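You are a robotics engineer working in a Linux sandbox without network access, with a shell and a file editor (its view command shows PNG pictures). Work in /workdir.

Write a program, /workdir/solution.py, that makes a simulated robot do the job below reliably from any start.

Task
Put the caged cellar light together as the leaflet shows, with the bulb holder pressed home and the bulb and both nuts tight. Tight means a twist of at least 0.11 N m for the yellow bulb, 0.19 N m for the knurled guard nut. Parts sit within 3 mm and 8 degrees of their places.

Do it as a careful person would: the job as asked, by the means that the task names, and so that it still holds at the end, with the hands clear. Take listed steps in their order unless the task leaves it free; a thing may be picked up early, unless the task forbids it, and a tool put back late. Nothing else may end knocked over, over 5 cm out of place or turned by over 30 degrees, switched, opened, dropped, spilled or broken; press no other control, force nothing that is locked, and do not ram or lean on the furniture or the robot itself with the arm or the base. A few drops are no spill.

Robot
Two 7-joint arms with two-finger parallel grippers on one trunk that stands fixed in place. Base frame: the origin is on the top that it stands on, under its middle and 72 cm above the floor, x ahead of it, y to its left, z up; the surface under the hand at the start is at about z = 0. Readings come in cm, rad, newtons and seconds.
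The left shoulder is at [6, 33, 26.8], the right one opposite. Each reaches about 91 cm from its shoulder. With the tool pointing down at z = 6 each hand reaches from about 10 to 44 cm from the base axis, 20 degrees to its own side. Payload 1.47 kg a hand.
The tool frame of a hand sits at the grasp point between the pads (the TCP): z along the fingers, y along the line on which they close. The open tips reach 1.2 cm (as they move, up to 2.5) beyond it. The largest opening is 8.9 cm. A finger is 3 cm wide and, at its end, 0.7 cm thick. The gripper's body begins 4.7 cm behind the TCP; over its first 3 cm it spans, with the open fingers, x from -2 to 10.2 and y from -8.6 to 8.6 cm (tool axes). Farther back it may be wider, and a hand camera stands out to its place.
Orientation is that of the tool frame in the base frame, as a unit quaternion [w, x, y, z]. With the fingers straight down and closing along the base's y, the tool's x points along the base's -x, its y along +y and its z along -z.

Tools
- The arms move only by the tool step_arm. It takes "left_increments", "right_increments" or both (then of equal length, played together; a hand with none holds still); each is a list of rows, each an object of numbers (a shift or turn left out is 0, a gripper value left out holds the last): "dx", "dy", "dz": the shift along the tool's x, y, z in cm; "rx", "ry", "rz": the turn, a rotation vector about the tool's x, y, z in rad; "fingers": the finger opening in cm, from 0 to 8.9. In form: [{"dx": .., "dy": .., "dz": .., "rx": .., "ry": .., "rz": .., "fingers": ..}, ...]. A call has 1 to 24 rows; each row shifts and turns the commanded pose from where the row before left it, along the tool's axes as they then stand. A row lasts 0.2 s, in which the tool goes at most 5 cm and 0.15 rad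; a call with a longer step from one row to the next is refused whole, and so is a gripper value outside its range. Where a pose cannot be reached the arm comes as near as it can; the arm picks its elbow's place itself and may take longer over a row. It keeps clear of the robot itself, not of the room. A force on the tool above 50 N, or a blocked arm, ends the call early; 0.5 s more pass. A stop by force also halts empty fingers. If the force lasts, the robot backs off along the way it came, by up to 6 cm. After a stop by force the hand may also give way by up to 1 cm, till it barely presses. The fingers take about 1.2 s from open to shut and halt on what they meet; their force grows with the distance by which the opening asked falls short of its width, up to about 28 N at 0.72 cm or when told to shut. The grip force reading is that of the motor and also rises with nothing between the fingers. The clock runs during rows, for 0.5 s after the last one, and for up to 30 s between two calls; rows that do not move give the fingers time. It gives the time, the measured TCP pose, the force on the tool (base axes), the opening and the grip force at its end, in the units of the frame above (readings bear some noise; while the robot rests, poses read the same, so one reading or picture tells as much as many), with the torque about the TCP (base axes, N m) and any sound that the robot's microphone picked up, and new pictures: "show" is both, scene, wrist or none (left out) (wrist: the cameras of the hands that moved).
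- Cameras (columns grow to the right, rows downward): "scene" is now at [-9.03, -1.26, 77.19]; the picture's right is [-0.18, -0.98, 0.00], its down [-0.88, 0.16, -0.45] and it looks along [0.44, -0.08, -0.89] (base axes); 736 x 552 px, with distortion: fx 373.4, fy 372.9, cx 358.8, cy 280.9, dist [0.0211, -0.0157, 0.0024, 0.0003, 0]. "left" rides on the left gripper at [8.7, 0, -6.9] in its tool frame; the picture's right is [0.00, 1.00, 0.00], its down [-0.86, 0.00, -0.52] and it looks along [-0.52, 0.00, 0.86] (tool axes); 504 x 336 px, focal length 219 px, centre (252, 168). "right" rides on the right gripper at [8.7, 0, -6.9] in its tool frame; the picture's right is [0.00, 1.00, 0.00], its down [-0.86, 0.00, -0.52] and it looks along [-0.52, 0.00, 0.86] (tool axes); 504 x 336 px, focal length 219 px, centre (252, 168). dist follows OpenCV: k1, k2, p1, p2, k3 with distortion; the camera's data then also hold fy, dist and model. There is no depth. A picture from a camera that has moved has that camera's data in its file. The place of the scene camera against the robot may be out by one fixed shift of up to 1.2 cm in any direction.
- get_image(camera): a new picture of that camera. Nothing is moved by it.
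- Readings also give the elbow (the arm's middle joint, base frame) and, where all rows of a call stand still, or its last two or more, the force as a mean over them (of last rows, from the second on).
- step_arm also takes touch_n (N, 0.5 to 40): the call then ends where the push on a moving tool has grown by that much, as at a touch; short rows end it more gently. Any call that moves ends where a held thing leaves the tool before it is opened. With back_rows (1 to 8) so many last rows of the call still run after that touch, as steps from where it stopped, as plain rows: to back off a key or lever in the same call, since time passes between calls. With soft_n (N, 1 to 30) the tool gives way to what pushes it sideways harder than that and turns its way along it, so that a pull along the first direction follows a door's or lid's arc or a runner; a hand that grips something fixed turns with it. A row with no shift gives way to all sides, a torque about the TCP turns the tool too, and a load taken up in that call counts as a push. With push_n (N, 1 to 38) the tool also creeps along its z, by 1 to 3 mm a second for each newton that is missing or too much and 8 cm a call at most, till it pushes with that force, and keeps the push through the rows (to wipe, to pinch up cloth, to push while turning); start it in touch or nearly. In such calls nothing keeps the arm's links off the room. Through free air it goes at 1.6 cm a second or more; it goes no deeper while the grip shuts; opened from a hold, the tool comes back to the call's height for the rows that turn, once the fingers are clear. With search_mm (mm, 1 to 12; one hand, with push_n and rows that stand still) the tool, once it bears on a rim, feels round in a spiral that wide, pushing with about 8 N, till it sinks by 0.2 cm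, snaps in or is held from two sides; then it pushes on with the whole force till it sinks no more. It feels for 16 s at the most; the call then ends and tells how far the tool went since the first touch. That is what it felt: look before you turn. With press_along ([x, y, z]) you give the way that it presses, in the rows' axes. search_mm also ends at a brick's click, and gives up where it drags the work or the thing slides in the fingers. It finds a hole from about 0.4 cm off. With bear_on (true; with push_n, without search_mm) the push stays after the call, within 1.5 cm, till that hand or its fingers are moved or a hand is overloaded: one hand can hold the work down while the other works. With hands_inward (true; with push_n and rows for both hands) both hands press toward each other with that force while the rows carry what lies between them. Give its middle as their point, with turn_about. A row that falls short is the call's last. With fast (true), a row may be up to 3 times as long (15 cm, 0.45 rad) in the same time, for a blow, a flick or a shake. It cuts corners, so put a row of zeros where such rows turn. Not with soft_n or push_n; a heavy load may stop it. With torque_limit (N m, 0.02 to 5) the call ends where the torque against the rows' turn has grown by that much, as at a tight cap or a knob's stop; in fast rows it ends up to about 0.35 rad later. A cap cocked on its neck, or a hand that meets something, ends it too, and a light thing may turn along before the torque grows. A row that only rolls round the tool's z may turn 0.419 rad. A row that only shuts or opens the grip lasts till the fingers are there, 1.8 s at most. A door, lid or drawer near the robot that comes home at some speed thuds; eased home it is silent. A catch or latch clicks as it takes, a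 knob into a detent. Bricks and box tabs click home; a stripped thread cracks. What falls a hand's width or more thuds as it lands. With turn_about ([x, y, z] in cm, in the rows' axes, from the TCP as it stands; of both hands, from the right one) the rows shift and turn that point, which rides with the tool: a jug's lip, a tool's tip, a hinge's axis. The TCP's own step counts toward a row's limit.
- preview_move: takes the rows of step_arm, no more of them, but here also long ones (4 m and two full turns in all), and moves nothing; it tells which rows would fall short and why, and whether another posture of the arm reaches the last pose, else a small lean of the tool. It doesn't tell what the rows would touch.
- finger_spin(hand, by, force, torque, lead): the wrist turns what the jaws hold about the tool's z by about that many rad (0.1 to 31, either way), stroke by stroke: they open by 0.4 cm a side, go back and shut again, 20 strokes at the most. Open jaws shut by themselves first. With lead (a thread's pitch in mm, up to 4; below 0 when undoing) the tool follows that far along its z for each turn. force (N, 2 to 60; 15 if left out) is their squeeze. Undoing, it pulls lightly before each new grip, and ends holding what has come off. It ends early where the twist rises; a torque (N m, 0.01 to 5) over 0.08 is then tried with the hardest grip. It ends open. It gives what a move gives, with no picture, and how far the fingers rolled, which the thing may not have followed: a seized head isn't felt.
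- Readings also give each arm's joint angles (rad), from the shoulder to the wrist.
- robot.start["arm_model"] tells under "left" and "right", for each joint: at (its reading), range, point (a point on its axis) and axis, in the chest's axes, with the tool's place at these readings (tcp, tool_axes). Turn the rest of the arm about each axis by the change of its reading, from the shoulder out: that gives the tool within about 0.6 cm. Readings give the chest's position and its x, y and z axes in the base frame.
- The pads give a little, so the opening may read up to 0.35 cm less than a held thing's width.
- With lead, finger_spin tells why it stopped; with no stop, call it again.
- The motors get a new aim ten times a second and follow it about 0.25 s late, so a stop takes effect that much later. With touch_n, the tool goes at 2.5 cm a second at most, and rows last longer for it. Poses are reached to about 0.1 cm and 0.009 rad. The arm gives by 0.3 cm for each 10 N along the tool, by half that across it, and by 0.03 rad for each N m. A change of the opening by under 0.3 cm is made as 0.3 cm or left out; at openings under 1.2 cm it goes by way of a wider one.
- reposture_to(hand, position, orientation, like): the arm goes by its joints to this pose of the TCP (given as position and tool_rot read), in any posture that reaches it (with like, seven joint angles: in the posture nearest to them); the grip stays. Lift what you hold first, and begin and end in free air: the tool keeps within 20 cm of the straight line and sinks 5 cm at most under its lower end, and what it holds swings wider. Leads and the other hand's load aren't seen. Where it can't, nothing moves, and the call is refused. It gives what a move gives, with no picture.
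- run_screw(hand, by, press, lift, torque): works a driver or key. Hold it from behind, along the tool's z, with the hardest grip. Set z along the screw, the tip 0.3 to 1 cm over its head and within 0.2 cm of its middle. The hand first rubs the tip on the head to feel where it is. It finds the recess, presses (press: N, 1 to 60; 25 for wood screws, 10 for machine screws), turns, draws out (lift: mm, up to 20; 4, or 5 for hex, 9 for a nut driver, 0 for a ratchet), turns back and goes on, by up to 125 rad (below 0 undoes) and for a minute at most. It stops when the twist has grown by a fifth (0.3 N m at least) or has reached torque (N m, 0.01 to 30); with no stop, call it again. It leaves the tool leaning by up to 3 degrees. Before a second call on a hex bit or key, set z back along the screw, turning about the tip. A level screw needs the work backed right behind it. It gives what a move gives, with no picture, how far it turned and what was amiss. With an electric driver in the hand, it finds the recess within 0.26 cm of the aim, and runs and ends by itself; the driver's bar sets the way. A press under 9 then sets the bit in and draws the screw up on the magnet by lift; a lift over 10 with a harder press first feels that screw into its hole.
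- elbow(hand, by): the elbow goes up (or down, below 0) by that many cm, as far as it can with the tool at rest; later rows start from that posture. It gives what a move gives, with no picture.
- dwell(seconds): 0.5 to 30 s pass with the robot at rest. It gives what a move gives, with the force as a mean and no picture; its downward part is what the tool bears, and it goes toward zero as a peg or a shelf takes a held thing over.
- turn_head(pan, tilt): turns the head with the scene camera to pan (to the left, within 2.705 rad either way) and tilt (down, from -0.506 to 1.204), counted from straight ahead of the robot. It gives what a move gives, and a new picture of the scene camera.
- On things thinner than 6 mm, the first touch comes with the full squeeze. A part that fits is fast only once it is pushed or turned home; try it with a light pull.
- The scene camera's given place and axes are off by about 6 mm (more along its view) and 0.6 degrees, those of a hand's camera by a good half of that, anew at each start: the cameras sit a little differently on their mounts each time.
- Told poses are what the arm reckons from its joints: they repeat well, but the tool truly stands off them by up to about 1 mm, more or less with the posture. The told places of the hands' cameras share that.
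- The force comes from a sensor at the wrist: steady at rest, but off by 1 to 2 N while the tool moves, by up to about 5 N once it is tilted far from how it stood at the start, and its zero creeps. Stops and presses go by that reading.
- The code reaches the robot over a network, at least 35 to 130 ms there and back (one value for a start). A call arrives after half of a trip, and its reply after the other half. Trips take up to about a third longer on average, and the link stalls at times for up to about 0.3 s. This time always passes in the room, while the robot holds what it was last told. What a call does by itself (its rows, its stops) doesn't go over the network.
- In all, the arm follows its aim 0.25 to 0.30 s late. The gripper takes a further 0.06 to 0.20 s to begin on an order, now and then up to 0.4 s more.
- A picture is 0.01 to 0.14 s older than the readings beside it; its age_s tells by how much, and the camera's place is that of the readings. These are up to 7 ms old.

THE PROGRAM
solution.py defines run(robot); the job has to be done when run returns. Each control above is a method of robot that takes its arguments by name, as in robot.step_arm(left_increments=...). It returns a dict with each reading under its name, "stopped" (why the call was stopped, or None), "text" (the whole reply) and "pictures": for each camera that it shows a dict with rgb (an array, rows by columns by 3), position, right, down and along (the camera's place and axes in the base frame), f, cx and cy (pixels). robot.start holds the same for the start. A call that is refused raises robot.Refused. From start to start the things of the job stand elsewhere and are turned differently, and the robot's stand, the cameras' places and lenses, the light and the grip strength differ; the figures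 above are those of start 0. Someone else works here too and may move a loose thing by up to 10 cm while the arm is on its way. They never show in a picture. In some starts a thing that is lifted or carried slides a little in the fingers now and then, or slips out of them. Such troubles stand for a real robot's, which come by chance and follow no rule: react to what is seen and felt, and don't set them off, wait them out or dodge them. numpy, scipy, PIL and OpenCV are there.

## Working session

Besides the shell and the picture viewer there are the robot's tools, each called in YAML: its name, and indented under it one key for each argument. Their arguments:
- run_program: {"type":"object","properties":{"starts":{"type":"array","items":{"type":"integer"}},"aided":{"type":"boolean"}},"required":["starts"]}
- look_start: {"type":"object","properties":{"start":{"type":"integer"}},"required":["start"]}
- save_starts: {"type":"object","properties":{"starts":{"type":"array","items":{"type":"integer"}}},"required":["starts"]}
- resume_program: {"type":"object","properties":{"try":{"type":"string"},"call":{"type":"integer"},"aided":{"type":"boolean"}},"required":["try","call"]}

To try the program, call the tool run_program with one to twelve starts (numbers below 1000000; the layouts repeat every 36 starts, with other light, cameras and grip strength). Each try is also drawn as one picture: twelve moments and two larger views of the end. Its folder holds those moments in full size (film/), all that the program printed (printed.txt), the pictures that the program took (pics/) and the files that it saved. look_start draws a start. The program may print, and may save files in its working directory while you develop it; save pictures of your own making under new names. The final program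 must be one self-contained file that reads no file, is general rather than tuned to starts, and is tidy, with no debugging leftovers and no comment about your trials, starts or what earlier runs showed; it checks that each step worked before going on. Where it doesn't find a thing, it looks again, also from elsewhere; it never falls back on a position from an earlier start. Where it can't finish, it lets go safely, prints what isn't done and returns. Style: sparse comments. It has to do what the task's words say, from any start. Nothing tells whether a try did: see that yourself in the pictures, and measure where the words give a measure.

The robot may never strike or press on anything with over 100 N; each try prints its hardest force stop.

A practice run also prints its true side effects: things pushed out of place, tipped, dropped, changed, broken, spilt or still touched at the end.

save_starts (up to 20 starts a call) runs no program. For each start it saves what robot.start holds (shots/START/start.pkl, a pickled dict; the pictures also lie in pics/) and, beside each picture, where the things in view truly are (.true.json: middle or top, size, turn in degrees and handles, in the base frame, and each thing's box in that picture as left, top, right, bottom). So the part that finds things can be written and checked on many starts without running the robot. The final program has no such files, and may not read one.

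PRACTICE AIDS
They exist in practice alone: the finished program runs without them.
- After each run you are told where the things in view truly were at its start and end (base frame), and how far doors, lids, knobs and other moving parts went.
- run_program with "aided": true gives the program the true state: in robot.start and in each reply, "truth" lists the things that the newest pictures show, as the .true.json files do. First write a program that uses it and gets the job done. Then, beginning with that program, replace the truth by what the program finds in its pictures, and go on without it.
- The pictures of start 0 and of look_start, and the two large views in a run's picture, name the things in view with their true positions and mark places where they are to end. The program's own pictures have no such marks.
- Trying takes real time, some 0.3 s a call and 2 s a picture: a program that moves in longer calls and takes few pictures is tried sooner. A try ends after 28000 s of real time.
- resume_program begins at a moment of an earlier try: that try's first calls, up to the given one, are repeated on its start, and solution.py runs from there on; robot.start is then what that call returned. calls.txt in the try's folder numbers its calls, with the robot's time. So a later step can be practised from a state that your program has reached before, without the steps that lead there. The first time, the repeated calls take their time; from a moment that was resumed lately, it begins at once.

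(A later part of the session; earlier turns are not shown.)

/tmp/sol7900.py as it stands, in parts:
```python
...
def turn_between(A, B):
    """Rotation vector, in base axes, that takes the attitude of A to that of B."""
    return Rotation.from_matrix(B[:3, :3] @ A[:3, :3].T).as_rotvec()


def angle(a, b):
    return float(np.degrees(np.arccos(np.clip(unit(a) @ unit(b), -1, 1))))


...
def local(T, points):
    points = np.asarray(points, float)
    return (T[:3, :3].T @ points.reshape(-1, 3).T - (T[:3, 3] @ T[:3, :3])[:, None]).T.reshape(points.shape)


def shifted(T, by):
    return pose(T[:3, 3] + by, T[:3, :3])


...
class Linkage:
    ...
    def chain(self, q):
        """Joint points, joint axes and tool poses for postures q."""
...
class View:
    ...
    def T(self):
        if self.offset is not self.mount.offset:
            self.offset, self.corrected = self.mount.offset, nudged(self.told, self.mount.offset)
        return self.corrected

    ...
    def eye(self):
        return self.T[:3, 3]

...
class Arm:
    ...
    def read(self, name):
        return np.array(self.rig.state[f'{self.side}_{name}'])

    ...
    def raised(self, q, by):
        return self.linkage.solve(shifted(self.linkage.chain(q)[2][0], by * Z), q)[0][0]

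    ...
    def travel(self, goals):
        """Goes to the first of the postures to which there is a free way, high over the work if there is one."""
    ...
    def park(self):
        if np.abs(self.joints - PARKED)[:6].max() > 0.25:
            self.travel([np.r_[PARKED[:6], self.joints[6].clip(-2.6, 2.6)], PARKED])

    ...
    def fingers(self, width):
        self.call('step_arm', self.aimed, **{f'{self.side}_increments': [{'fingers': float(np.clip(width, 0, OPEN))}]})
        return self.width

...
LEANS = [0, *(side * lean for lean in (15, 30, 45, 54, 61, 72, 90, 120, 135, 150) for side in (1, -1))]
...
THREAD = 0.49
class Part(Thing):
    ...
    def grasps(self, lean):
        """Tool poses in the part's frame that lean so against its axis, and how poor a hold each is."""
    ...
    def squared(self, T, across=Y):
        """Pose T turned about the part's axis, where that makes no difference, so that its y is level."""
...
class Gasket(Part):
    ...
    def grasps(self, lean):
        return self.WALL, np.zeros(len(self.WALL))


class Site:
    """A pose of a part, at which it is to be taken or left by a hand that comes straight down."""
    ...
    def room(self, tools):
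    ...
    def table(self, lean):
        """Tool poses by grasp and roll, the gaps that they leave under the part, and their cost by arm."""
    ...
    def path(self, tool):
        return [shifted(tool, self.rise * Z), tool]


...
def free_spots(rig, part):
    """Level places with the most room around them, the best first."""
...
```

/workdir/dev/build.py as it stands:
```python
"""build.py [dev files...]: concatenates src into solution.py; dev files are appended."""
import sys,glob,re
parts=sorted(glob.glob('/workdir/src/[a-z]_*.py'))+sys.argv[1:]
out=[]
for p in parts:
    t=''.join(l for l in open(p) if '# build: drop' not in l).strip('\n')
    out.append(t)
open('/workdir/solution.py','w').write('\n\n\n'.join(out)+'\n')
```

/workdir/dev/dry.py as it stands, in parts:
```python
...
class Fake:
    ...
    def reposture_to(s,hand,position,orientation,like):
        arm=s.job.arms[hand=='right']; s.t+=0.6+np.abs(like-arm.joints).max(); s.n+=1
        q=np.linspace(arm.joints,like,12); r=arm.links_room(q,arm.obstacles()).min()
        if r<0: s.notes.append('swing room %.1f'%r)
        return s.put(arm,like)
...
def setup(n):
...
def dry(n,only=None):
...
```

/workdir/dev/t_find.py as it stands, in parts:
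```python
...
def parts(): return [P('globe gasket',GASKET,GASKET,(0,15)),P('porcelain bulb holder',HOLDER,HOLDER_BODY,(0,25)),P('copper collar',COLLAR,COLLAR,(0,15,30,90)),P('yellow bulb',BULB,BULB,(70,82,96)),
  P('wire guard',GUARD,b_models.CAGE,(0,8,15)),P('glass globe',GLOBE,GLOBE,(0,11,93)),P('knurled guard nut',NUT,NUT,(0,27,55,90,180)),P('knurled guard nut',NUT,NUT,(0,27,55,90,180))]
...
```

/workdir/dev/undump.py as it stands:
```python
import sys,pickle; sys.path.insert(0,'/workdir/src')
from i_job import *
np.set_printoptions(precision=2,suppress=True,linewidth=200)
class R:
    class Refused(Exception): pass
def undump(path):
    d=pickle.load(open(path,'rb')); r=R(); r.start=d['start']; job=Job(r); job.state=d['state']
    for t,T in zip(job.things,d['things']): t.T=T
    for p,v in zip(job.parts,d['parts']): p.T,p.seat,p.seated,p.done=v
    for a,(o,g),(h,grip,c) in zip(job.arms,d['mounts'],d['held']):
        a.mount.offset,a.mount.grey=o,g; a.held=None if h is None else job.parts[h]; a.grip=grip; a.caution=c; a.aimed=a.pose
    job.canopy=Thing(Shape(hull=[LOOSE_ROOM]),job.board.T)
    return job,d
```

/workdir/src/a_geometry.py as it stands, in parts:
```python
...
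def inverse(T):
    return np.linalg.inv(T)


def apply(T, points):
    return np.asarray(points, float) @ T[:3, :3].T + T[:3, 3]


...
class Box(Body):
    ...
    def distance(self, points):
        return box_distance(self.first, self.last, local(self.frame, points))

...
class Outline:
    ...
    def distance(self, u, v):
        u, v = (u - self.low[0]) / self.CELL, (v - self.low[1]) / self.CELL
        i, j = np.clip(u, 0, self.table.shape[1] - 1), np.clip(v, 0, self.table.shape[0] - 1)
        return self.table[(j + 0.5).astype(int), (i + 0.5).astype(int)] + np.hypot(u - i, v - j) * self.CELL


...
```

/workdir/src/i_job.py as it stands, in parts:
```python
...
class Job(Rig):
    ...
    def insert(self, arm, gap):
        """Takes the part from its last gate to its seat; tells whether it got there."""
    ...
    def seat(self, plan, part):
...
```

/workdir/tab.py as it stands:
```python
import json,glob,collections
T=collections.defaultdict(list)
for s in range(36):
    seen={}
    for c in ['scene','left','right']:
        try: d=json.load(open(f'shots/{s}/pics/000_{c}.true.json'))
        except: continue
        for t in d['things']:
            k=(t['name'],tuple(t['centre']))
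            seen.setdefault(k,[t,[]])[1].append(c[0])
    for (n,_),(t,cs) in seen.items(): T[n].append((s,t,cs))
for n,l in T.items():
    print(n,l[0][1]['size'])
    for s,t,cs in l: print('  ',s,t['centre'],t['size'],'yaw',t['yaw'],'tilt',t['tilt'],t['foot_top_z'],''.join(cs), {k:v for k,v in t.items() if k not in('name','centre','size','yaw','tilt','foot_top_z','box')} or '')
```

View /workdir/runs/044_start22/film.png

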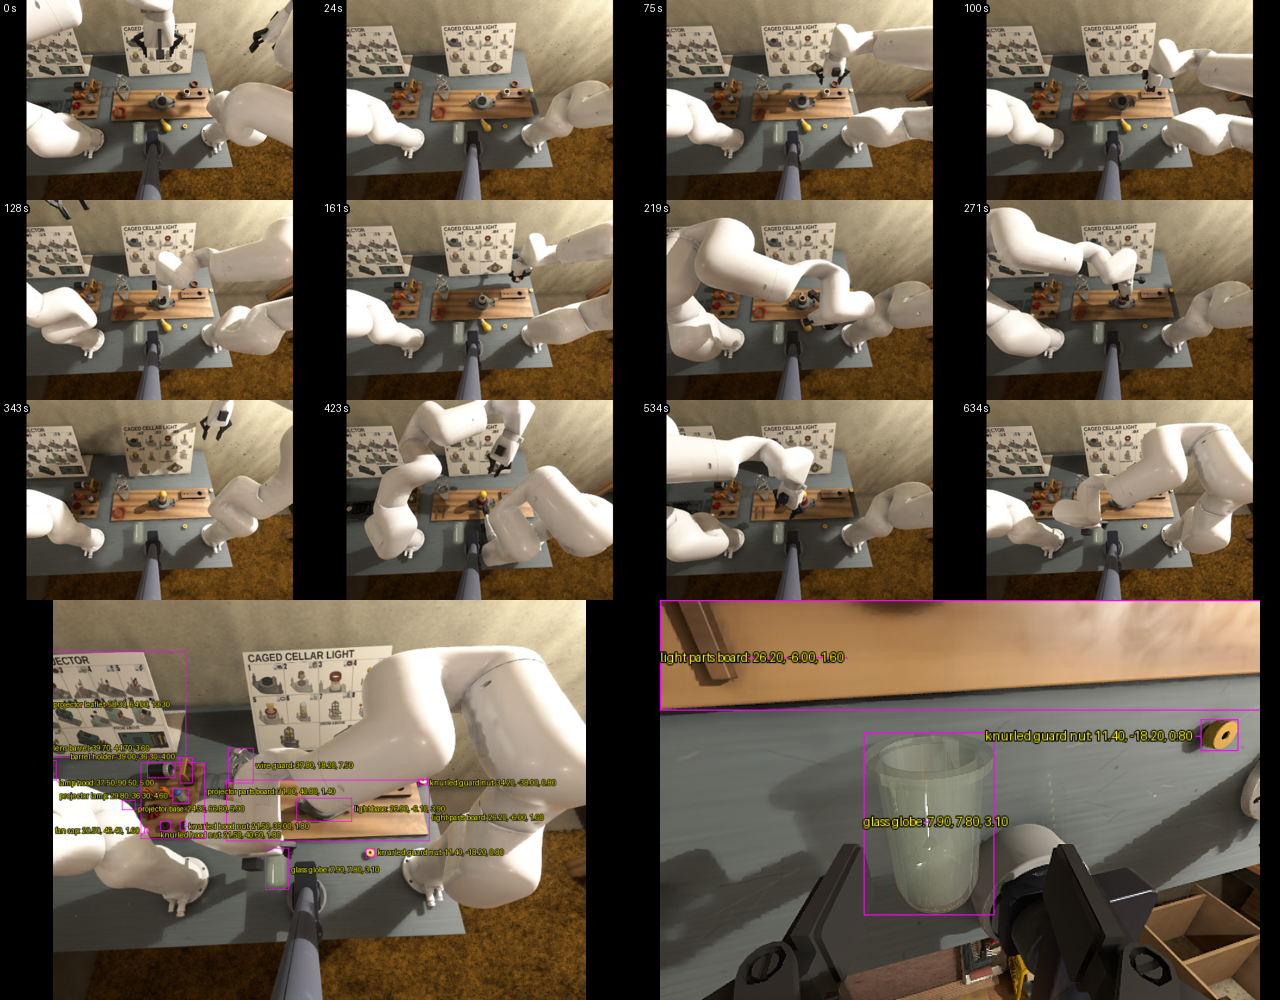

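```bash
cd /workdir; sed -n 1,3p runs/044_start22/calls.txt | cut -c1-400; grep -c . runs/044_start22/calls.txt; sed -n 286,288p runs/044_start22/calls.txt | cut -c1-400
```

```text
1 4.1 s reposture_to
2 5.6 s reposture_to
3 7.5 s reposture_to
358
286 490.4 s reposture_to
287 491.6 s reposture_to
288 492.6 s reposture_to
```

```bash
cd /workdir; cat dev/p1.py; export OMP_NUM_THREADS=1; python dev/why.py 21:3 1 | cut -c1-200; python tab.py 2>/dev/null | head -0
```

```text
import pickle
def run(robot):
    job=Job(robot); L,Rr=job.arms; rng=np.random.default_rng(1); out=[]
    def go(arm,q):
        T=arm.linkage.chain(q)[2][0]
        try:
            job.state=robot.reposture_to(hand=arm.side,position=T[:3,3].tolist(),orientation=np.roll(Rotation.from_matrix(T[:3,:3]).as_quat(),1).tolist(),like=list(map(float,q)))
            arm.aimed=arm.pose; return None
        except robot.Refused as e: return str(e)
    Rr.park(); L.park()
    lines=[]
    while len(lines)<26:
        q=rng.uniform((0,-0.4,-0.5,0.7,-0.8,0.4,-3),(0,0.9,1.0,2.4,0.8,2.1,3)); T=L.linkage.chain(q)[2][0]
        if 19<T[2,3]<30 and T[2,2]<-0.75 and 25<norm((T[:3,3]-L.linkage.shoulder)[:2])<68:
            q[0]=np.radians(heading(T[:3,3]-L.linkage.shoulder))+0.75
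            qs=q+np.outer(np.arange(0,1.2,.05),np.eye(7)[0]); tools=L.linkage.chain(qs)[2]
            if hand_room(tools,8.9,[job.canopy]).min()>1: lines.append(q)
    for phase,other in enumerate([np.r_[PARKED,0],np.array([-1.4,0.35,0,1.7,0,1.3,0])]):
        for q in lines if phase==0 else lines[:14]:
            try: L.travel([q])
            except Trouble as e: print('skip',e); continue
            if np.abs(Rr.joints-other).max()>.1: print(go(Rr,other))
            lo,hi,why=0,1.3,''
            for _ in range(6):
                m=(lo+hi)/2; r=go(L,q+m*np.eye(7)[0])
                if r: hi,why=m,r
                else: lo=m
            tools=L.linkage.chain(L.joints+np.outer(np.arange(0,.31,.02),np.eye(7)[0]))[2]
            rows=[dict(zip(('dx','dy','dz','rx','ry','rz'),np.r_[local(a,b[:3,3]),turn_between(a,b)@a[:3,:3]].round(5).tolist())) for a,b in zip(tools,tools[1:])]
            text=robot.preview_move(left_increments=rows)['text']
            out.append(dict(phase=phase,q=q,lo=lo,hi=hi,why=why,at=L.joints,other=Rr.joints,text=text))
            pickle.dump(out,open('probe.pkl','wb'))
            go(L,q+min(lo,.2)*np.eye(7)[0])
    print(len(out))
21 ga[!left noway*4 FAILED 5s] t169 n92 p17 cpu6
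```

```bash
cd /workdir; cat > dev/p2.py <<'EOF'
np.set_printoptions(precision=2,suppress=True,linewidth=200)
def run(robot):
    job=Job(robot); L,Rr=job.arms
    def go(arm,q):
        q=np.array(q,float); T=arm.linkage.chain(q)[2][0]
        try:
            job.state=robot.reposture_to(hand=arm.side,position=T[:3,3].tolist(),orientation=np.roll(Rotation.from_matrix(T[:3,:3]).as_quat(),1).tolist(),like=list(map(float,q)))
            arm.aimed=arm.pose; d=np.abs(arm.joints-q).max(); return 'ok' if d<.03 else 'OFF %s'%arm.joints
        except robot.Refused as e: return 'NO'
    def pre(arm,q):
        tools=arm.linkage.chain(np.linspace(arm.joints,q,21))[2]
        rows=[dict(zip(('dx','dy','dz','rx','ry','rz'),np.r_[local(a,b[:3,3]),turn_between(a,b)@a[:3,:3]].round(5).tolist())) for a,b in zip(tools,tools[1:])]
        return robot.preview_move(**{arm.side+'_increments':rows})['text'][:330].replace('\n',' ')
    Rr.park(); L.fingers(5.9)
    q0,q1=np.array([0.878,-0.555,0.147,2.634,0.466,1.368,-2.337]),np.array([0.85,-0.57,0.22,2.18,0.32,1.92,0.21])
    up=L.raised(q0,4); print(go(L,(L.joints+up)/2*(1,1,1,1,1,1,0)+up*np.eye(7)[6]),go(L,up),go(L,q0))
    print('22',pre(L,q1)); r=go(L,q1); print(r)
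    if r=='NO':
        for f in (.1,.2,.3,.4,.5,.6,.8,1): print(f,go(L,q0+f*(q1-q0)),end=' ')
        print()
    L.park(); Rr.fingers(4)
    q0,q1=np.array([0.986,-0.464,-0.689,2.641,-0.101,1.813,-2.878]),np.array([1.44,-0.21,-1.19,2.74,-0.12,1.43,-2.97])
    Rr.travel([Rr.raised(q0,12)]); print(go(Rr,q0)); print('3',pre(Rr,q1))
    for f in (.2,.4,.6,.8,1): print(f,go(Rr,q0+f*(q1-q0)),end=' ')
    print('q7',go(Rr,q0),[go(Rr,np.r_[q0[:6],a]) for a in (-2.93,-2.97,-3.0,-3.03)]); print(go(Rr,q0),go(Rr,Rr.raised(q0,12)))
    q0,q1=np.array([-1.059,-1.072,0.473,2.878,0.639,1.079,0.258]),np.array([-1.02,-0.84,0.71,3.05,0.96,0.69,0.11])
    Rr.travel([Rr.raised(q0,8)]); print(go(Rr,q0)); print('4',pre(Rr,q1))
    for f in (.2,.4,.6,.7,.8,.9,1): print(f,go(Rr,q0+f*(q1-q0)),end=' ')
    print('q4',go(Rr,q0),[go(Rr,q0+(a-q0[3])*np.array([0,-1,0,1,0,0,0])) for a in (2.95,3.0,3.04,3.08,3.12)])
EOF
python dev/build.py dev/p2.py
```

```text
(no output)
```

run_program:
  starts: [22]

```text
start 22: the program ran to its end; ended at 56 s after 44 calls; force stops 0; side effects: none; picture: runs/045_start22/film.png
truly, at the start (base frame, cm): copper collar middle [39.4, -28.2, 0.8], turned 90.0 degrees; globe gasket middle [21.2, 18.8, 2.3], turned -90.0 degrees; glass globe middle [8.0, 7.8, 3.1], turned -75.0 degrees; wire guard middle [37.7, 18.2, 7.6], turned -165.0 degrees; porcelain bulb holder middle [31.2, -21.0, 4.2], turned -90.0 degrees; yellow bulb middle [12.4, -7.0, 1.8], turned 101.0 degrees; knurled guard nut middle [34.2, -38.0, 0.8], turned -21.0 degrees; knurled guard nut middle [11.4, -18.2, 0.8], turned 26.0 degrees; light base middle [26.8, -6.0, 3.9], turned -90.0 degrees; light parts board middle [26.2, -6.0, 1.6], turned -90.0 degrees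; cellar light leaflet middle [57.8, -5.6, 13.3], turned -88.0 degrees
truly, at the end (base frame, cm): copper collar middle [39.4, -28.2, 0.8], turned 90.0 degrees; globe gasket middle [21.2, 18.8, 2.3], turned -90.0 degrees; glass globe middle [8.0, 7.8, 3.1], turned -75.0 degrees; wire guard middle [37.7, 18.2, 7.6], turned -165.0 degrees; porcelain bulb holder middle [31.2, -21.0, 4.2], turned -90.0 degrees; yellow bulb middle [12.4, -7.0, 1.8], turned 101.0 degrees; knurled guard nut middle [34.2, -38.0, 0.8], turned -21.0 degrees; knurled guard nut middle [11.4, -18.2, 0.8], turned 26.0 degrees; projector leaflet middle [58.3, 64.0, 13.3], turned -90.0 degrees; projector base middle [24.3, 66.8, 5.9], turned -90.0 degrees; lamp hood middle [37.5, 90.5, 5.0], turned -90.0 degrees; lens barrel middle [39.7, 44.7, 3.6], turned -90.0 degrees; light parts board middle [26.2, -6.0, 1.6], turned -90.0 degrees; slide carrier middle [32.0, 44.3, 3.3], turned 0.0 degrees; light base middle [26.8, -6.0, 3.9], turned -90.0 degrees; fan wheel middle [26.5, 45.3, 2.2], turned -90.0 degrees
OFF [ 0.76 -0.35  0.2   2.15  0.24  1.49 -2.31] ok ok
22 every row is in reach
ok
ok
3 right hand would fall short: row 18, 19, 20 (row 18: the arm would meet the robot's body; short by 0.5 cm and 0.0 rad; no clear posture reaches the last pose from here)
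0.2 ok 0.4 ok 0.6 OFF [ 1.23 -0.29 -0.96  2.7  -0.1   1.58 -2.95] 0.8 ok 1 NO q7 ok ['ok', 'ok', 'ok', 'ok']
ok ok
ok
4 every row is in reach
0.2 ok 0.4 OFF [-1.01 -0.96  0.54  2.95  0.73  0.9   0.22] 0.6 ok 0.7 ok 0.8 OFF [-1.   -0.87  0.62  3.02  0.86  0.75  0.15] 0.9 ok 1 NO q4 ok ['ok', 'ok', 'OFF [-1.09 -1.24  0.5   3.04  0.67  1.09  0.24]', 'ok', 'NO']
```

```bash
cd /workdir; cat > dev/none.py <<'EOF'
import sys,time; sys.path.insert(0,'/workdir/dev')
def explain(job,part):
    here=Site(job,part,part.squared(part.T)); seat=Site(job,part,job.base.T@part.seat,rise=part.gates[0]-part.seat[2,3]+2)
    print(part.name,part.T[:3,3],'axis',part.axis,'tilt %.0f'%angle(part.axis,Z))
    for lean in sorted(LEANS):
        if not len(part.grasps(lean)[0]): continue
        tools,gaps,c=here.table(lean); tl=np.degrees(np.arccos(np.clip(-tools[...,2,2],-1,1)))
        free=(here.room(tools[tl<95])>0).sum() if (tl<95).any() else 0
        s=seat.table(lean)[2]
        print(' lean',lean,'grasps',len(tools),'handfree',free,'pick L %.1f R %.1f'%(c[0].min(),c[1].min()),'seat L %.1f R %.1f'%(s[0].min(),s[1].min()))
    print(' spots',free_spots(job,part))
if ':' in sys.argv[1]:
    arg=sys.argv[1]; exec(open('/workdir/dev/dry.py').read().split("if __name__")[0]); n,k=map(int,arg.split(':')); job=setup(n); part=job.parts[k]
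    for p in job.parts[:k]: p.T,p.seated=shifted(job.base.T@p.seat,-THREAD*bool(p.torque)*Z),True
else:
    from undump import *
    job,d=undump(sys.argv[1]); part=job.parts[d['part']]
explain(job,part)
EOF
export OMP_NUM_THREADS=1 OPENBLAS_NUM_THREADS=1; python dev/none.py runs/044_start4/dump_plan_129.pkl; ls runs/044_start7/dump_plan*; grep -n "LOCATED bulb \[\|PLAN bulb [lr]" runs/044_start7/log.txt;  python dev/none.py 9:7; python dev/none.py 24:6; python dev/none.py runs/044_start3/dump_plan_389.pkl
```

```text
bulb [ 33.51 -50.77   1.94] axis [-0.38  0.91  0.19] tilt 79
 lean -150 grasps 8 handfree 0 pick L inf R inf seat L inf R inf
 lean -135 grasps 12 handfree 0 pick L inf R inf seat L inf R inf
 lean -120 grasps 13 handfree 0 pick L inf R inf seat L inf R inf
 lean -90 grasps 13 handfree 0 pick L inf R inf seat L 4.2 R 3.5
 lean -72 grasps 13 handfree 0 pick L inf R inf seat L 2.7 R 2.0
 lean -61 grasps 13 handfree 0 pick L inf R inf seat L 2.2 R 1.4
 lean -54 grasps 13 handfree 0 pick L inf R inf seat L 2.0 R 1.2
 lean -45 grasps 13 handfree 0 pick L inf R inf seat L 1.6 R 0.9
 lean -30 grasps 13 handfree 0 pick L inf R inf seat L 1.1 R 0.5
 lean -15 grasps 13 handfree 0 pick L inf R inf seat L 1.0 R 0.3
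 lean 0 grasps 13 handfree 0 pick L inf R inf seat L 0.8 R 0.5
 lean 15 grasps 13 handfree 0 pick L inf R inf seat L 0.9 R 0.3
 lean 30 grasps 13 handfree 0 pick L inf R inf seat L 1.1 R 0.5
 lean 45 grasps 13 handfree 0 pick L inf R inf seat L 1.5 R 0.9
 lean 54 grasps 13 handfree 0 pick L inf R inf seat L 1.9 R 1.2
 lean 61 grasps 13 handfree 0 pick L inf R inf seat L 2.2 R 1.6
 lean 72 grasps 13 handfree 0 pick L inf R inf seat L 2.7 R 2.3
 lean 90 grasps 13 handfree 0 pick L inf R inf seat L 4.1 R 3.6
 lean 120 grasps 13 handfree 0 pick L inf R inf seat L inf R inf
 lean 135 grasps 13 handfree 0 pick L inf R inf seat L inf R inf
 lean 150 grasps 8 handfree 0 pick L inf R inf seat L inf R inf
 spots [array([50.67,  6.04,  0.  ]), array([ 11.7 , -12.01,   0.  ]), array([49.19, -2.96,  0.  ])]
runs/044_start7/dump_plan_123.pkl
runs/044_start7/dump_plan_135.pkl
runs/044_start7/dump_plan_29.pkl
runs/044_start7/dump_plan_291.pkl
runs/044_start7/dump_plan_335.pkl
runs/044_start7/dump_plan_384.pkl
runs/044_start7/dump_plan_585.pkl
runs/044_start7/dump_plan_78.pkl
129:LOCATED bulb [ 29.18 -37.49   2.28] tilt 81.6 yaw 75.0 like 0.53 o009 cpu 53
141:LOCATED bulb [ 29.23 -37.54   2.25] tilt 80.8 yaw 74.9 like 0.54 o010 cpu 77
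142:PLAN bulb left cost 7.4 gap 0.0 tilts 17 72 final cpu 80
right nut [ 19.8  -37.02   1.16] axis [-0.3  -0.95  0.04] tilt 88
 lean -150 grasps 13 handfree 0 pick L inf R inf seat L inf R inf
 lean -135 grasps 13 handfree 0 pick L inf R inf seat L inf R inf
 lean -120 grasps 13 handfree 0 pick L inf R inf seat L inf R inf
 lean -90 grasps 13 handfree 0 pick L inf R inf seat L inf R inf
 lean -72 grasps 13 handfree 0 pick L inf R inf seat L inf R inf
 lean -61 grasps 13 handfree 0 pick L inf R inf seat L inf R 2.1
 lean -54 grasps 13 handfree 0 pick L inf R inf seat L inf R 2.3
 lean -45 grasps 13 handfree 0 pick L inf R inf seat L inf R 0.9
 lean -30 grasps 13 handfree 0 pick L inf R inf seat L 1.1 R 0.5
 lean -15 grasps 13 handfree 0 pick L inf R inf seat L 0.8 R 0.4
 lean 0 grasps 13 handfree 0 pick L inf R inf seat L inf R inf
 lean 15 grasps 13 handfree 0 pick L inf R inf seat L inf R inf
 lean 30 grasps 13 handfree 0 pick L inf R inf seat L 1.3 R 0.7
 lean 45 grasps 13 handfree 0 pick L inf R inf seat L inf R 1.0
 lean 54 grasps 13 handfree 0 pick L inf R inf seat L inf R 1.5
 lean 61 grasps 13 handfree 0 pick L inf R inf seat L inf R 1.8
 lean 72 grasps 13 handfree 0 pick L inf R inf seat L inf R 2.3
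 lean 90 grasps 13 handfree 0 pick L inf R inf seat L inf R 5.2
 lean 120 grasps 13 handfree 0 pick L inf R inf seat L inf R inf
 lean 135 grasps 13 handfree 0 pick L inf R inf seat L inf R inf
 lean 150 grasps 13 handfree 0 pick L inf R inf seat L inf R inf
 spots [array([ 29.81, -36.56,   1.2 ]), array([37.29, 11.44,  1.2 ]), array([17.79, 12.93,  0.  ])]
left nut [39.38 -1.31  1.5 ] axis [-0.  0. -1.] tilt 180
 lean -150 grasps 13 handfree 0 pick L inf R inf seat L inf R inf
 lean -135 grasps 13 handfree 0 pick L inf R inf seat L inf R inf
 lean -120 grasps 13 handfree 0 pick L inf R inf seat L inf R inf
 lean -90 grasps 13 handfree 0 pick L inf R inf seat L inf R inf
 lean -72 grasps 13 handfree 0 pick L inf R inf seat L inf R inf
 lean -61 grasps 13 handfree 0 pick L inf R inf seat L 1.5 R 1.7
 lean -54 grasps 13 handfree 0 pick L inf R inf seat L 1.4 R 1.3
 lean -45 grasps 13 handfree 0 pick L inf R inf seat L 0.9 R 1.0
 lean -30 grasps 13 handfree 0 pick L inf R inf seat L 0.6 R 0.5
 lean -15 grasps 13 handfree 0 pick L inf R inf seat L 0.3 R 0.3
 lean 0 grasps 13 handfree 0 pick L inf R inf seat L inf R inf
 lean 15 grasps 13 handfree 0 pick L inf R inf seat L inf R inf
 lean 30 grasps 13 handfree 0 pick L inf R inf seat L 0.4 R 0.7
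 lean 45 grasps 13 handfree 0 pick L inf R inf seat L 0.8 R 1.2
 lean 54 grasps 13 handfree 0 pick L inf R inf seat L 1.2 R 1.7
 lean 61 grasps 13 handfree 0 pick L inf R inf seat L 1.6 R 2.0
 lean 72 grasps 13 handfree 0 pick L inf R inf seat L 2.2 R 2.6
 lean 90 grasps 13 handfree 0 pick L inf R inf seat L 3.8 R 4.6
 lean 120 grasps 13 handfree 0 pick L inf R inf seat L inf R inf
 lean 135 grasps 13 handfree 0 pick L inf R inf seat L inf R inf
 lean 150 grasps 13 handfree 0 pick L inf R inf seat L inf R inf
 spots [array([32.28, 16.39,  1.2 ]), array([20.28, 13.37,  1.2 ]), array([ 24.86, -27.12,   1.2 ])]
left nut [ 14.53 -30.18  -0.  ] axis [ 0. -0.  1.] tilt 0
 lean -150 grasps 13 handfree 0 pick L inf R inf seat L inf R inf
 lean -135 grasps 13 handfree 0 pick L inf R inf seat L inf R inf
 lean -120 grasps 13 handfree 0 pick L inf R inf seat L inf R inf
 lean -90 grasps 13 handfree 0 pick L inf R inf seat L inf R inf
 lean -72 grasps 13 handfree 0 pick L inf R inf seat L inf R inf
 lean -61 grasps 13 handfree 0 pick L inf R inf seat L 1.6 R 1.8
 lean -54 grasps 13 handfree 0 pick L inf R inf seat L 1.4 R 1.4
 lean -45 grasps 13 handfree 0 pick L inf R inf seat L 1.0 R 1.1
 lean -30 grasps 13 handfree 24 pick L inf R inf seat L 0.6 R 0.6
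 lean -15 grasps 13 handfree 72 pick L inf R inf seat L 0.4 R 0.4
 lean 0 grasps 13 handfree 192 pick L inf R inf seat L inf R inf
 lean 15 grasps 13 handfree 72 pick L inf R inf seat L inf R inf
 lean 30 grasps 13 handfree 24 pick L inf R inf seat L 0.8 R 0.5
 lean 45 grasps 13 handfree 24 pick L inf R inf seat L 1.2 R 1.0
 lean 54 grasps 13 handfree 24 pick L inf R 3.8 seat L 1.5 R 1.4
 lean 61 grasps 13 handfree 48 pick L inf R 3.8 seat L 1.8 R 1.7
 lean 72 grasps 13 handfree 0 pick L inf R inf seat L 2.4 R 2.5
 lean 90 grasps 13 handfree 0 pick L inf R inf seat L 3.7 R 3.8
 lean 120 grasps 13 handfree 0 pick L inf R inf seat L inf R inf
 lean 135 grasps 13 handfree 0 pick L inf R inf seat L inf R inf
 lean 150 grasps 13 handfree 0 pick L inf R inf seat L inf R inf
 spots [array([37.34, 16.48,  1.2 ]), array([17.84, 14.98,  0.  ]), array([ 28.34, -31.52,   1.2 ])]
```

```bash
cd /workdir; for s in 0 10; do grep -B4 -A1 "has left the hand" runs/044_start$s/log.txt | cut -c1-200; done; grep -h "LOCATED\|PLAN" runs/044_start0/log.txt | cut -c1-140; grep -B6 -A3 "did not come round" runs/044_start34/log.txt | cut -c1-160
```

```text
STAYS bulb 0.5 True 0.39 
  #127 t218 step_a r 1  [ 47.85 -32.73   3.32] F [0.2 0.2 0. ] Tz 0.010 w 4.09 
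  #128 t219 step_a r 5 {'touch_n': 12} [ 47.81 -32.75   5.33] F [ 0.3  0.1 -0.7] Tz 0.000 w 4.09 
  #129 t221 step_a r 5  [ 47.81 -32.69   9.32] F [-0.1  0.3 -0.3] Tz 0.000 w 2.16 STOP stopped in row 5 (right hand): the held thing left the tool
TROUBLE the bulb has left the hand
  #130 t222 repost r   [ 47.83 -32.64  19.25] F [ 0.4  0.  -0.4] Tz -0.010 w 0.0 
--
  #395 t692 step_a l 1 {'touch_n': 6} [ 31.1  -16.05  30.97] F [-0.1 -0.2 -0.7] Tz 0.000 w 2.16 
  #396 t697 step_a l 16 {'touch_n': 6} [ 31.04 -16.1   21.72] F [0.3 0.  1.1] Tz 0.010 w 2.03 
SIGHT guard rel [-0.05 -0.01  1.74] tilt 0.3 yaw -0.2 grip [ 0.23  0.02 14.66] 0.8 like [0.4  0.36] base [ 31.18 -16.08   0.02] -2.5 [0.37 0.48] o031
  #399 t699 step_a l 1 {'touch_n': 6} [ 31.14 -16.05  21.81] F [-0.2 -0.1 -0.1] Tz 0.000 w 0.0 STOP stopped in row 1 (left hand): the held thing left the tool
TROUBLE the guard has left the hand
  #400 t704 step_a l 19  [ 31.06 -16.02  32.99] F [-0.2 -0.6  0. ] Tz -0.010 w 0.0 
--
STAYS right nut 0.5 True 0.29 
  #664 t1170 step_a r 1  [ 29.05 -41.56   4.51] F [ 0.1  0.9 -0.2] Tz 0.070 w 2.32 
  #665 t1172 step_a r 5 {'touch_n': 12} [ 28.99 -41.56   6.52] F [ 0.4  0.7 -0.6] Tz 0.030 w 2.32 
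  #666 t1173 step_a r 5  [ 29.1  -41.55  10.58] F [ 0.4  0.8 -0.3] Tz 0.050 w 0.0 STOP stopped in row 5 (right hand): the held thing left the tool
TROUBLE the right nut has left the hand
  #667 t1175 repost r   [ 29.11 -41.46  20.58] F [ 0.4  0.7 -0.4] Tz 0.040 w 0.0 
STAYS left nut 0.5 True 0.40 
  #414 t682 step_a l 1  [ 12.81 -16.37   3.01] F [0.2 0.  0. ] Tz 0.020 w 2.41 
  #415 t684 step_a l 5 {'touch_n': 12} [ 12.79 -16.33   4.99] F [ 0.2  0.  -0.8] Tz 0.010 w 2.41 
  #416 t686 step_a l 4  [ 12.86 -16.38   9.  ] F [ 0.4 -0.1 -0.2] Tz 0.010 w 0.0 STOP stopped in row 4 (left hand): the held thing left the tool
TROUBLE the left nut has left the hand
  #417 t687 repost l   [ 12.84 -16.24  19.04] F [ 0.2  0.1 -0.3] Tz 0.010 w 0.0 
LOCATED bulb holder [ 36.16 -31.02   3.2 ] tilt 0.0 yaw 0.0 like 0.56 o001 cpu 37
PLAN bulb holder right cost 0.8 gap 0.0 tilts 0 0 final cpu 37
LOCATED collar [ 42.15 -23.97   0.85] tilt 20.5 yaw -0.1 like 0.64 o005 cpu 42
PLAN collar right cost 1.4 gap 0.0 tilts 20 0 final cpu 43
LOCATED bulb [ 41.24 -32.89   1.22] tilt 81.8 yaw 0.1 like 0.54 o009 cpu 51
PLAN bulb right cost 3.8 gap 0.0 tilts 21 61 final cpu 53
LOCATED bulb [ 44.86 -30.09   1.11] tilt 80.2 yaw -14.2 like 0.52 o010 cpu 59
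PLAN bulb right cost 4.2 gap 0.0 tilts 17 72 final cpu 60
LOCATED gasket [26.11  8.74  2.  ] tilt 0.0 yaw 0.0 like 0.62 o015 cpu 65
LOCATED globe [18.27 -1.36  3.43] tilt 92.7 yaw 0.2 like 0.41 o022 cpu 77
PLAN globe left cost 2.7 gap 0.0 tilts 3 15 rest [ 13.13 -18.63   3.52] tilt 93.7 yaw -90.0 cpu 86
LOCATED globe [ 13.21 -18.21   3.53] tilt 94.0 yaw -89.9 like 0.48 o023 cpu 93
PLAN globe right cost 3.3 gap 0.0 tilts 33 61 final cpu 100
LOCATED guard [41.03  7.69  1.1 ] tilt 0.0 yaw -54.3 like 0.54 o028 cpu 108
PLAN guard left cost 1.5 gap 0.0 tilts 0 0 final cpu 109
LOCATED left nut [ 21.71 -36.78   1.2 ] tilt 0.0 yaw -0.1 like 0.60 o033 cpu 120
PLAN left nut right cost 4.1 gap 0.0 tilts 30 30 final cpu 125
LOCATED right nut [ 20.67 -22.3    1.21] tilt 92.0 yaw 9.3 like 0.46 o038 cpu 137
PLAN right nut left cost 6.9 gap 0.2 tilts 2 15 rest [ 27.39 -41.54   2.38] tilt 90.0 yaw 0.0 cpu 142
LOCATED right nut [ 27.55 -41.57   2.49] tilt 91.2 yaw -179.9 like 0.54 o039 cpu 148
PLAN right nut right cost 5.3 gap 0.0 tilts 37 54 final cpu 149
LOCATED right nut [ 27.55 -41.48   2.54] tilt 91.8 yaw -178.7 like 0.55 o040 cpu 157
PLAN right nut right cost 5.2 gap 0.0 tilts 38 54 final cpu 159
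  #347 t569 repost r   [ 45.05 -41.98  18.94] F [0.4 0.6 0. ] Tz 0.010 w 3.8 
  #348 t570 repost r   [ 45.07 -41.99   8.95] F [0.4 0.4 0.2] Tz 0.010 w 3.8 
  #350 t573 step_a r 8 {'touch_n': 6} [ 45.06 -41.97   4.11] F [0.5 0.5 0.3] Tz 0.010 w 3.8 
  #351 t574 step_a r 5 {'touch_n': 5} [ 45.04 -41.96   2.97] F [0.3 0.4 0.4] Tz 0.010 w 3.8 
STAYS left nut 0.5 False 0.01 o032
  #353 t577 step_a r 11  [ 45.03 -41.97   9.  ] F [0.6 0.2 0. ] Tz 0.000 w 3.8 
TROUBLE the hand did not come round the left nut
  #354 t580 repost r   [ 45.06 -41.91  19.1 ] F [0.7 0.7 0. ] Tz 0.000 w 3.8 
  #355 t582 repost r   [ 42.6  -38.67  20.51] F [0.3 0.4 0.1] Tz 0.000 w 3.8 
  #357 t590 repost r   [ 44.75 -42.47  20.12] F [0.3 0.6 0.2] Tz -0.020 w 3.8 
```

```bash
cd /workdir; cat > /tmp/t.py <<'EOF'
import sys; sys.path.insert(0,'/workdir/dev')
from undump import *
job,d=undump('/workdir/runs/044_start22/dump_plan_275.pkl'); part=job.parts[4]; arm=job.arms[0]
q0,q1=np.array([0.878,-0.555,0.147,2.634,0.466,1.368,-2.337]),np.array([0.85,-0.57,0.22,2.18,0.32,1.92,0.21])
T0=arm.linkage.chain(q0)[2][0]; grip=inverse(shifted(T0,(4.03-20)*Z))@part.T; load=apply(grip,part.shape.skin)
for q in np.linspace(q0,q1,11):
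    T=arm.linkage.chain(q)[2][0]; p=apply(T,load); dd=job.things[1].distance(p,30); print(dd.min().round(1),p[dd.argmin()],'axisdist %.1f'%np.hypot(p[:,0],p[:,1]).min(),'low %.1f'%p[:,2].min(), apply(T@grip,part.shape.middle))
EOF
python /tmp/t.py; grep -n "class Thing" -A45 src/a_geometry.py | head -80
```

```text
2.1 [ 4.75  5.16 18.22] axisdist 6.9 low 16.0 [ 8.56  7.73 19.16]
2.0 [ 4.64  4.41 19.38] axisdist 6.1 low 17.5 [ 8.48  7.35 20.62]
2.3 [ 4.52  4.5  19.75] axisdist 5.7 low 18.7 [ 8.45  7.08 22.04]
3.1 [ 4.65  4.83 20.52] axisdist 5.4 low 19.9 [ 8.47  6.92 23.42]
3.9 [ 3.81  4.32 24.21] axisdist 5.5 low 21.1 [ 8.53  6.9  24.78]
4.4 [ 4.21  4.62 24.64] axisdist 5.8 low 22.2 [ 8.62  7.01 26.11]
4.9 [ 4.75  4.75 25.81] axisdist 6.3 low 23.2 [ 8.74  7.27 27.45]
5.6 [ 5.36  5.09 27.03] axisdist 7.1 low 24.3 [ 8.86  7.68 28.79]
6.4 [ 5.99  5.63 28.34] axisdist 8.0 low 25.4 [ 8.98  8.24 30.15]
7.2 [ 6.63  6.37 29.74] axisdist 9.1 low 26.6 [ 9.07  8.93 31.54]
8.0 [ 5.03  9.76 37.5 ] axisdist 10.2 low 27.9 [ 9.12  9.76 32.97]
288:class Thing:
289-    def __init__(self, shape, T=None):
290-        self.shape, self.T = shape, T
291-
292-    @property
293-    def middle(self):
294-        return apply(self.T, self.shape.middle)
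295-
296-    @property
297-    def axis(self):
298-        return self.T[:3, 2]
299-
300-    def edges(self, eye):
301-        points, tangents = self.shape.edges(local(self.T, eye))
302-        return apply(self.T, points), tangents @ self.T[:3, :3].T
303-
304-    def distance(self, points, within):
305-        """Distance of each point; beyond `within` only a lower bound."""
306-        p = local(self.T, points)
307-        d = box_distance(self.shape.low, self.shape.high, p)
308-        near = d < within
309-        if near.any():
310-            d[near] = self.shape.distance(p[near])
311-        return d
312-
313-    def meets_cone(self, tip, way, spread):
314-        gap = self.middle - tip
315-        far = math.sqrt(gap @ gap)
316-        return far <= self.shape.radius or gap @ way > far * math.cos(min(spread + math.asin(self.shape.radius / far), 3.1))
317-
318-    def hides(self, points, eye):
319-        points, eye = local(self.T, points), local(self.T, eye)
320-        ways, lengths = unit(eye - points), np.linalg.norm(eye - points, axis=1)
321-        near, far = chord(self.shape.low, self.shape.high, points, ways)
322-        hidden, through = np.zeros(len(points), bool), np.maximum(near, 0) < np.minimum(far, lengths)
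323-        if through.any():
324-            for body in self.shape.opaque:
325-                hidden[through] |= body.hides(points[through], ways[through], lengths[through])
326-        return hidden
```

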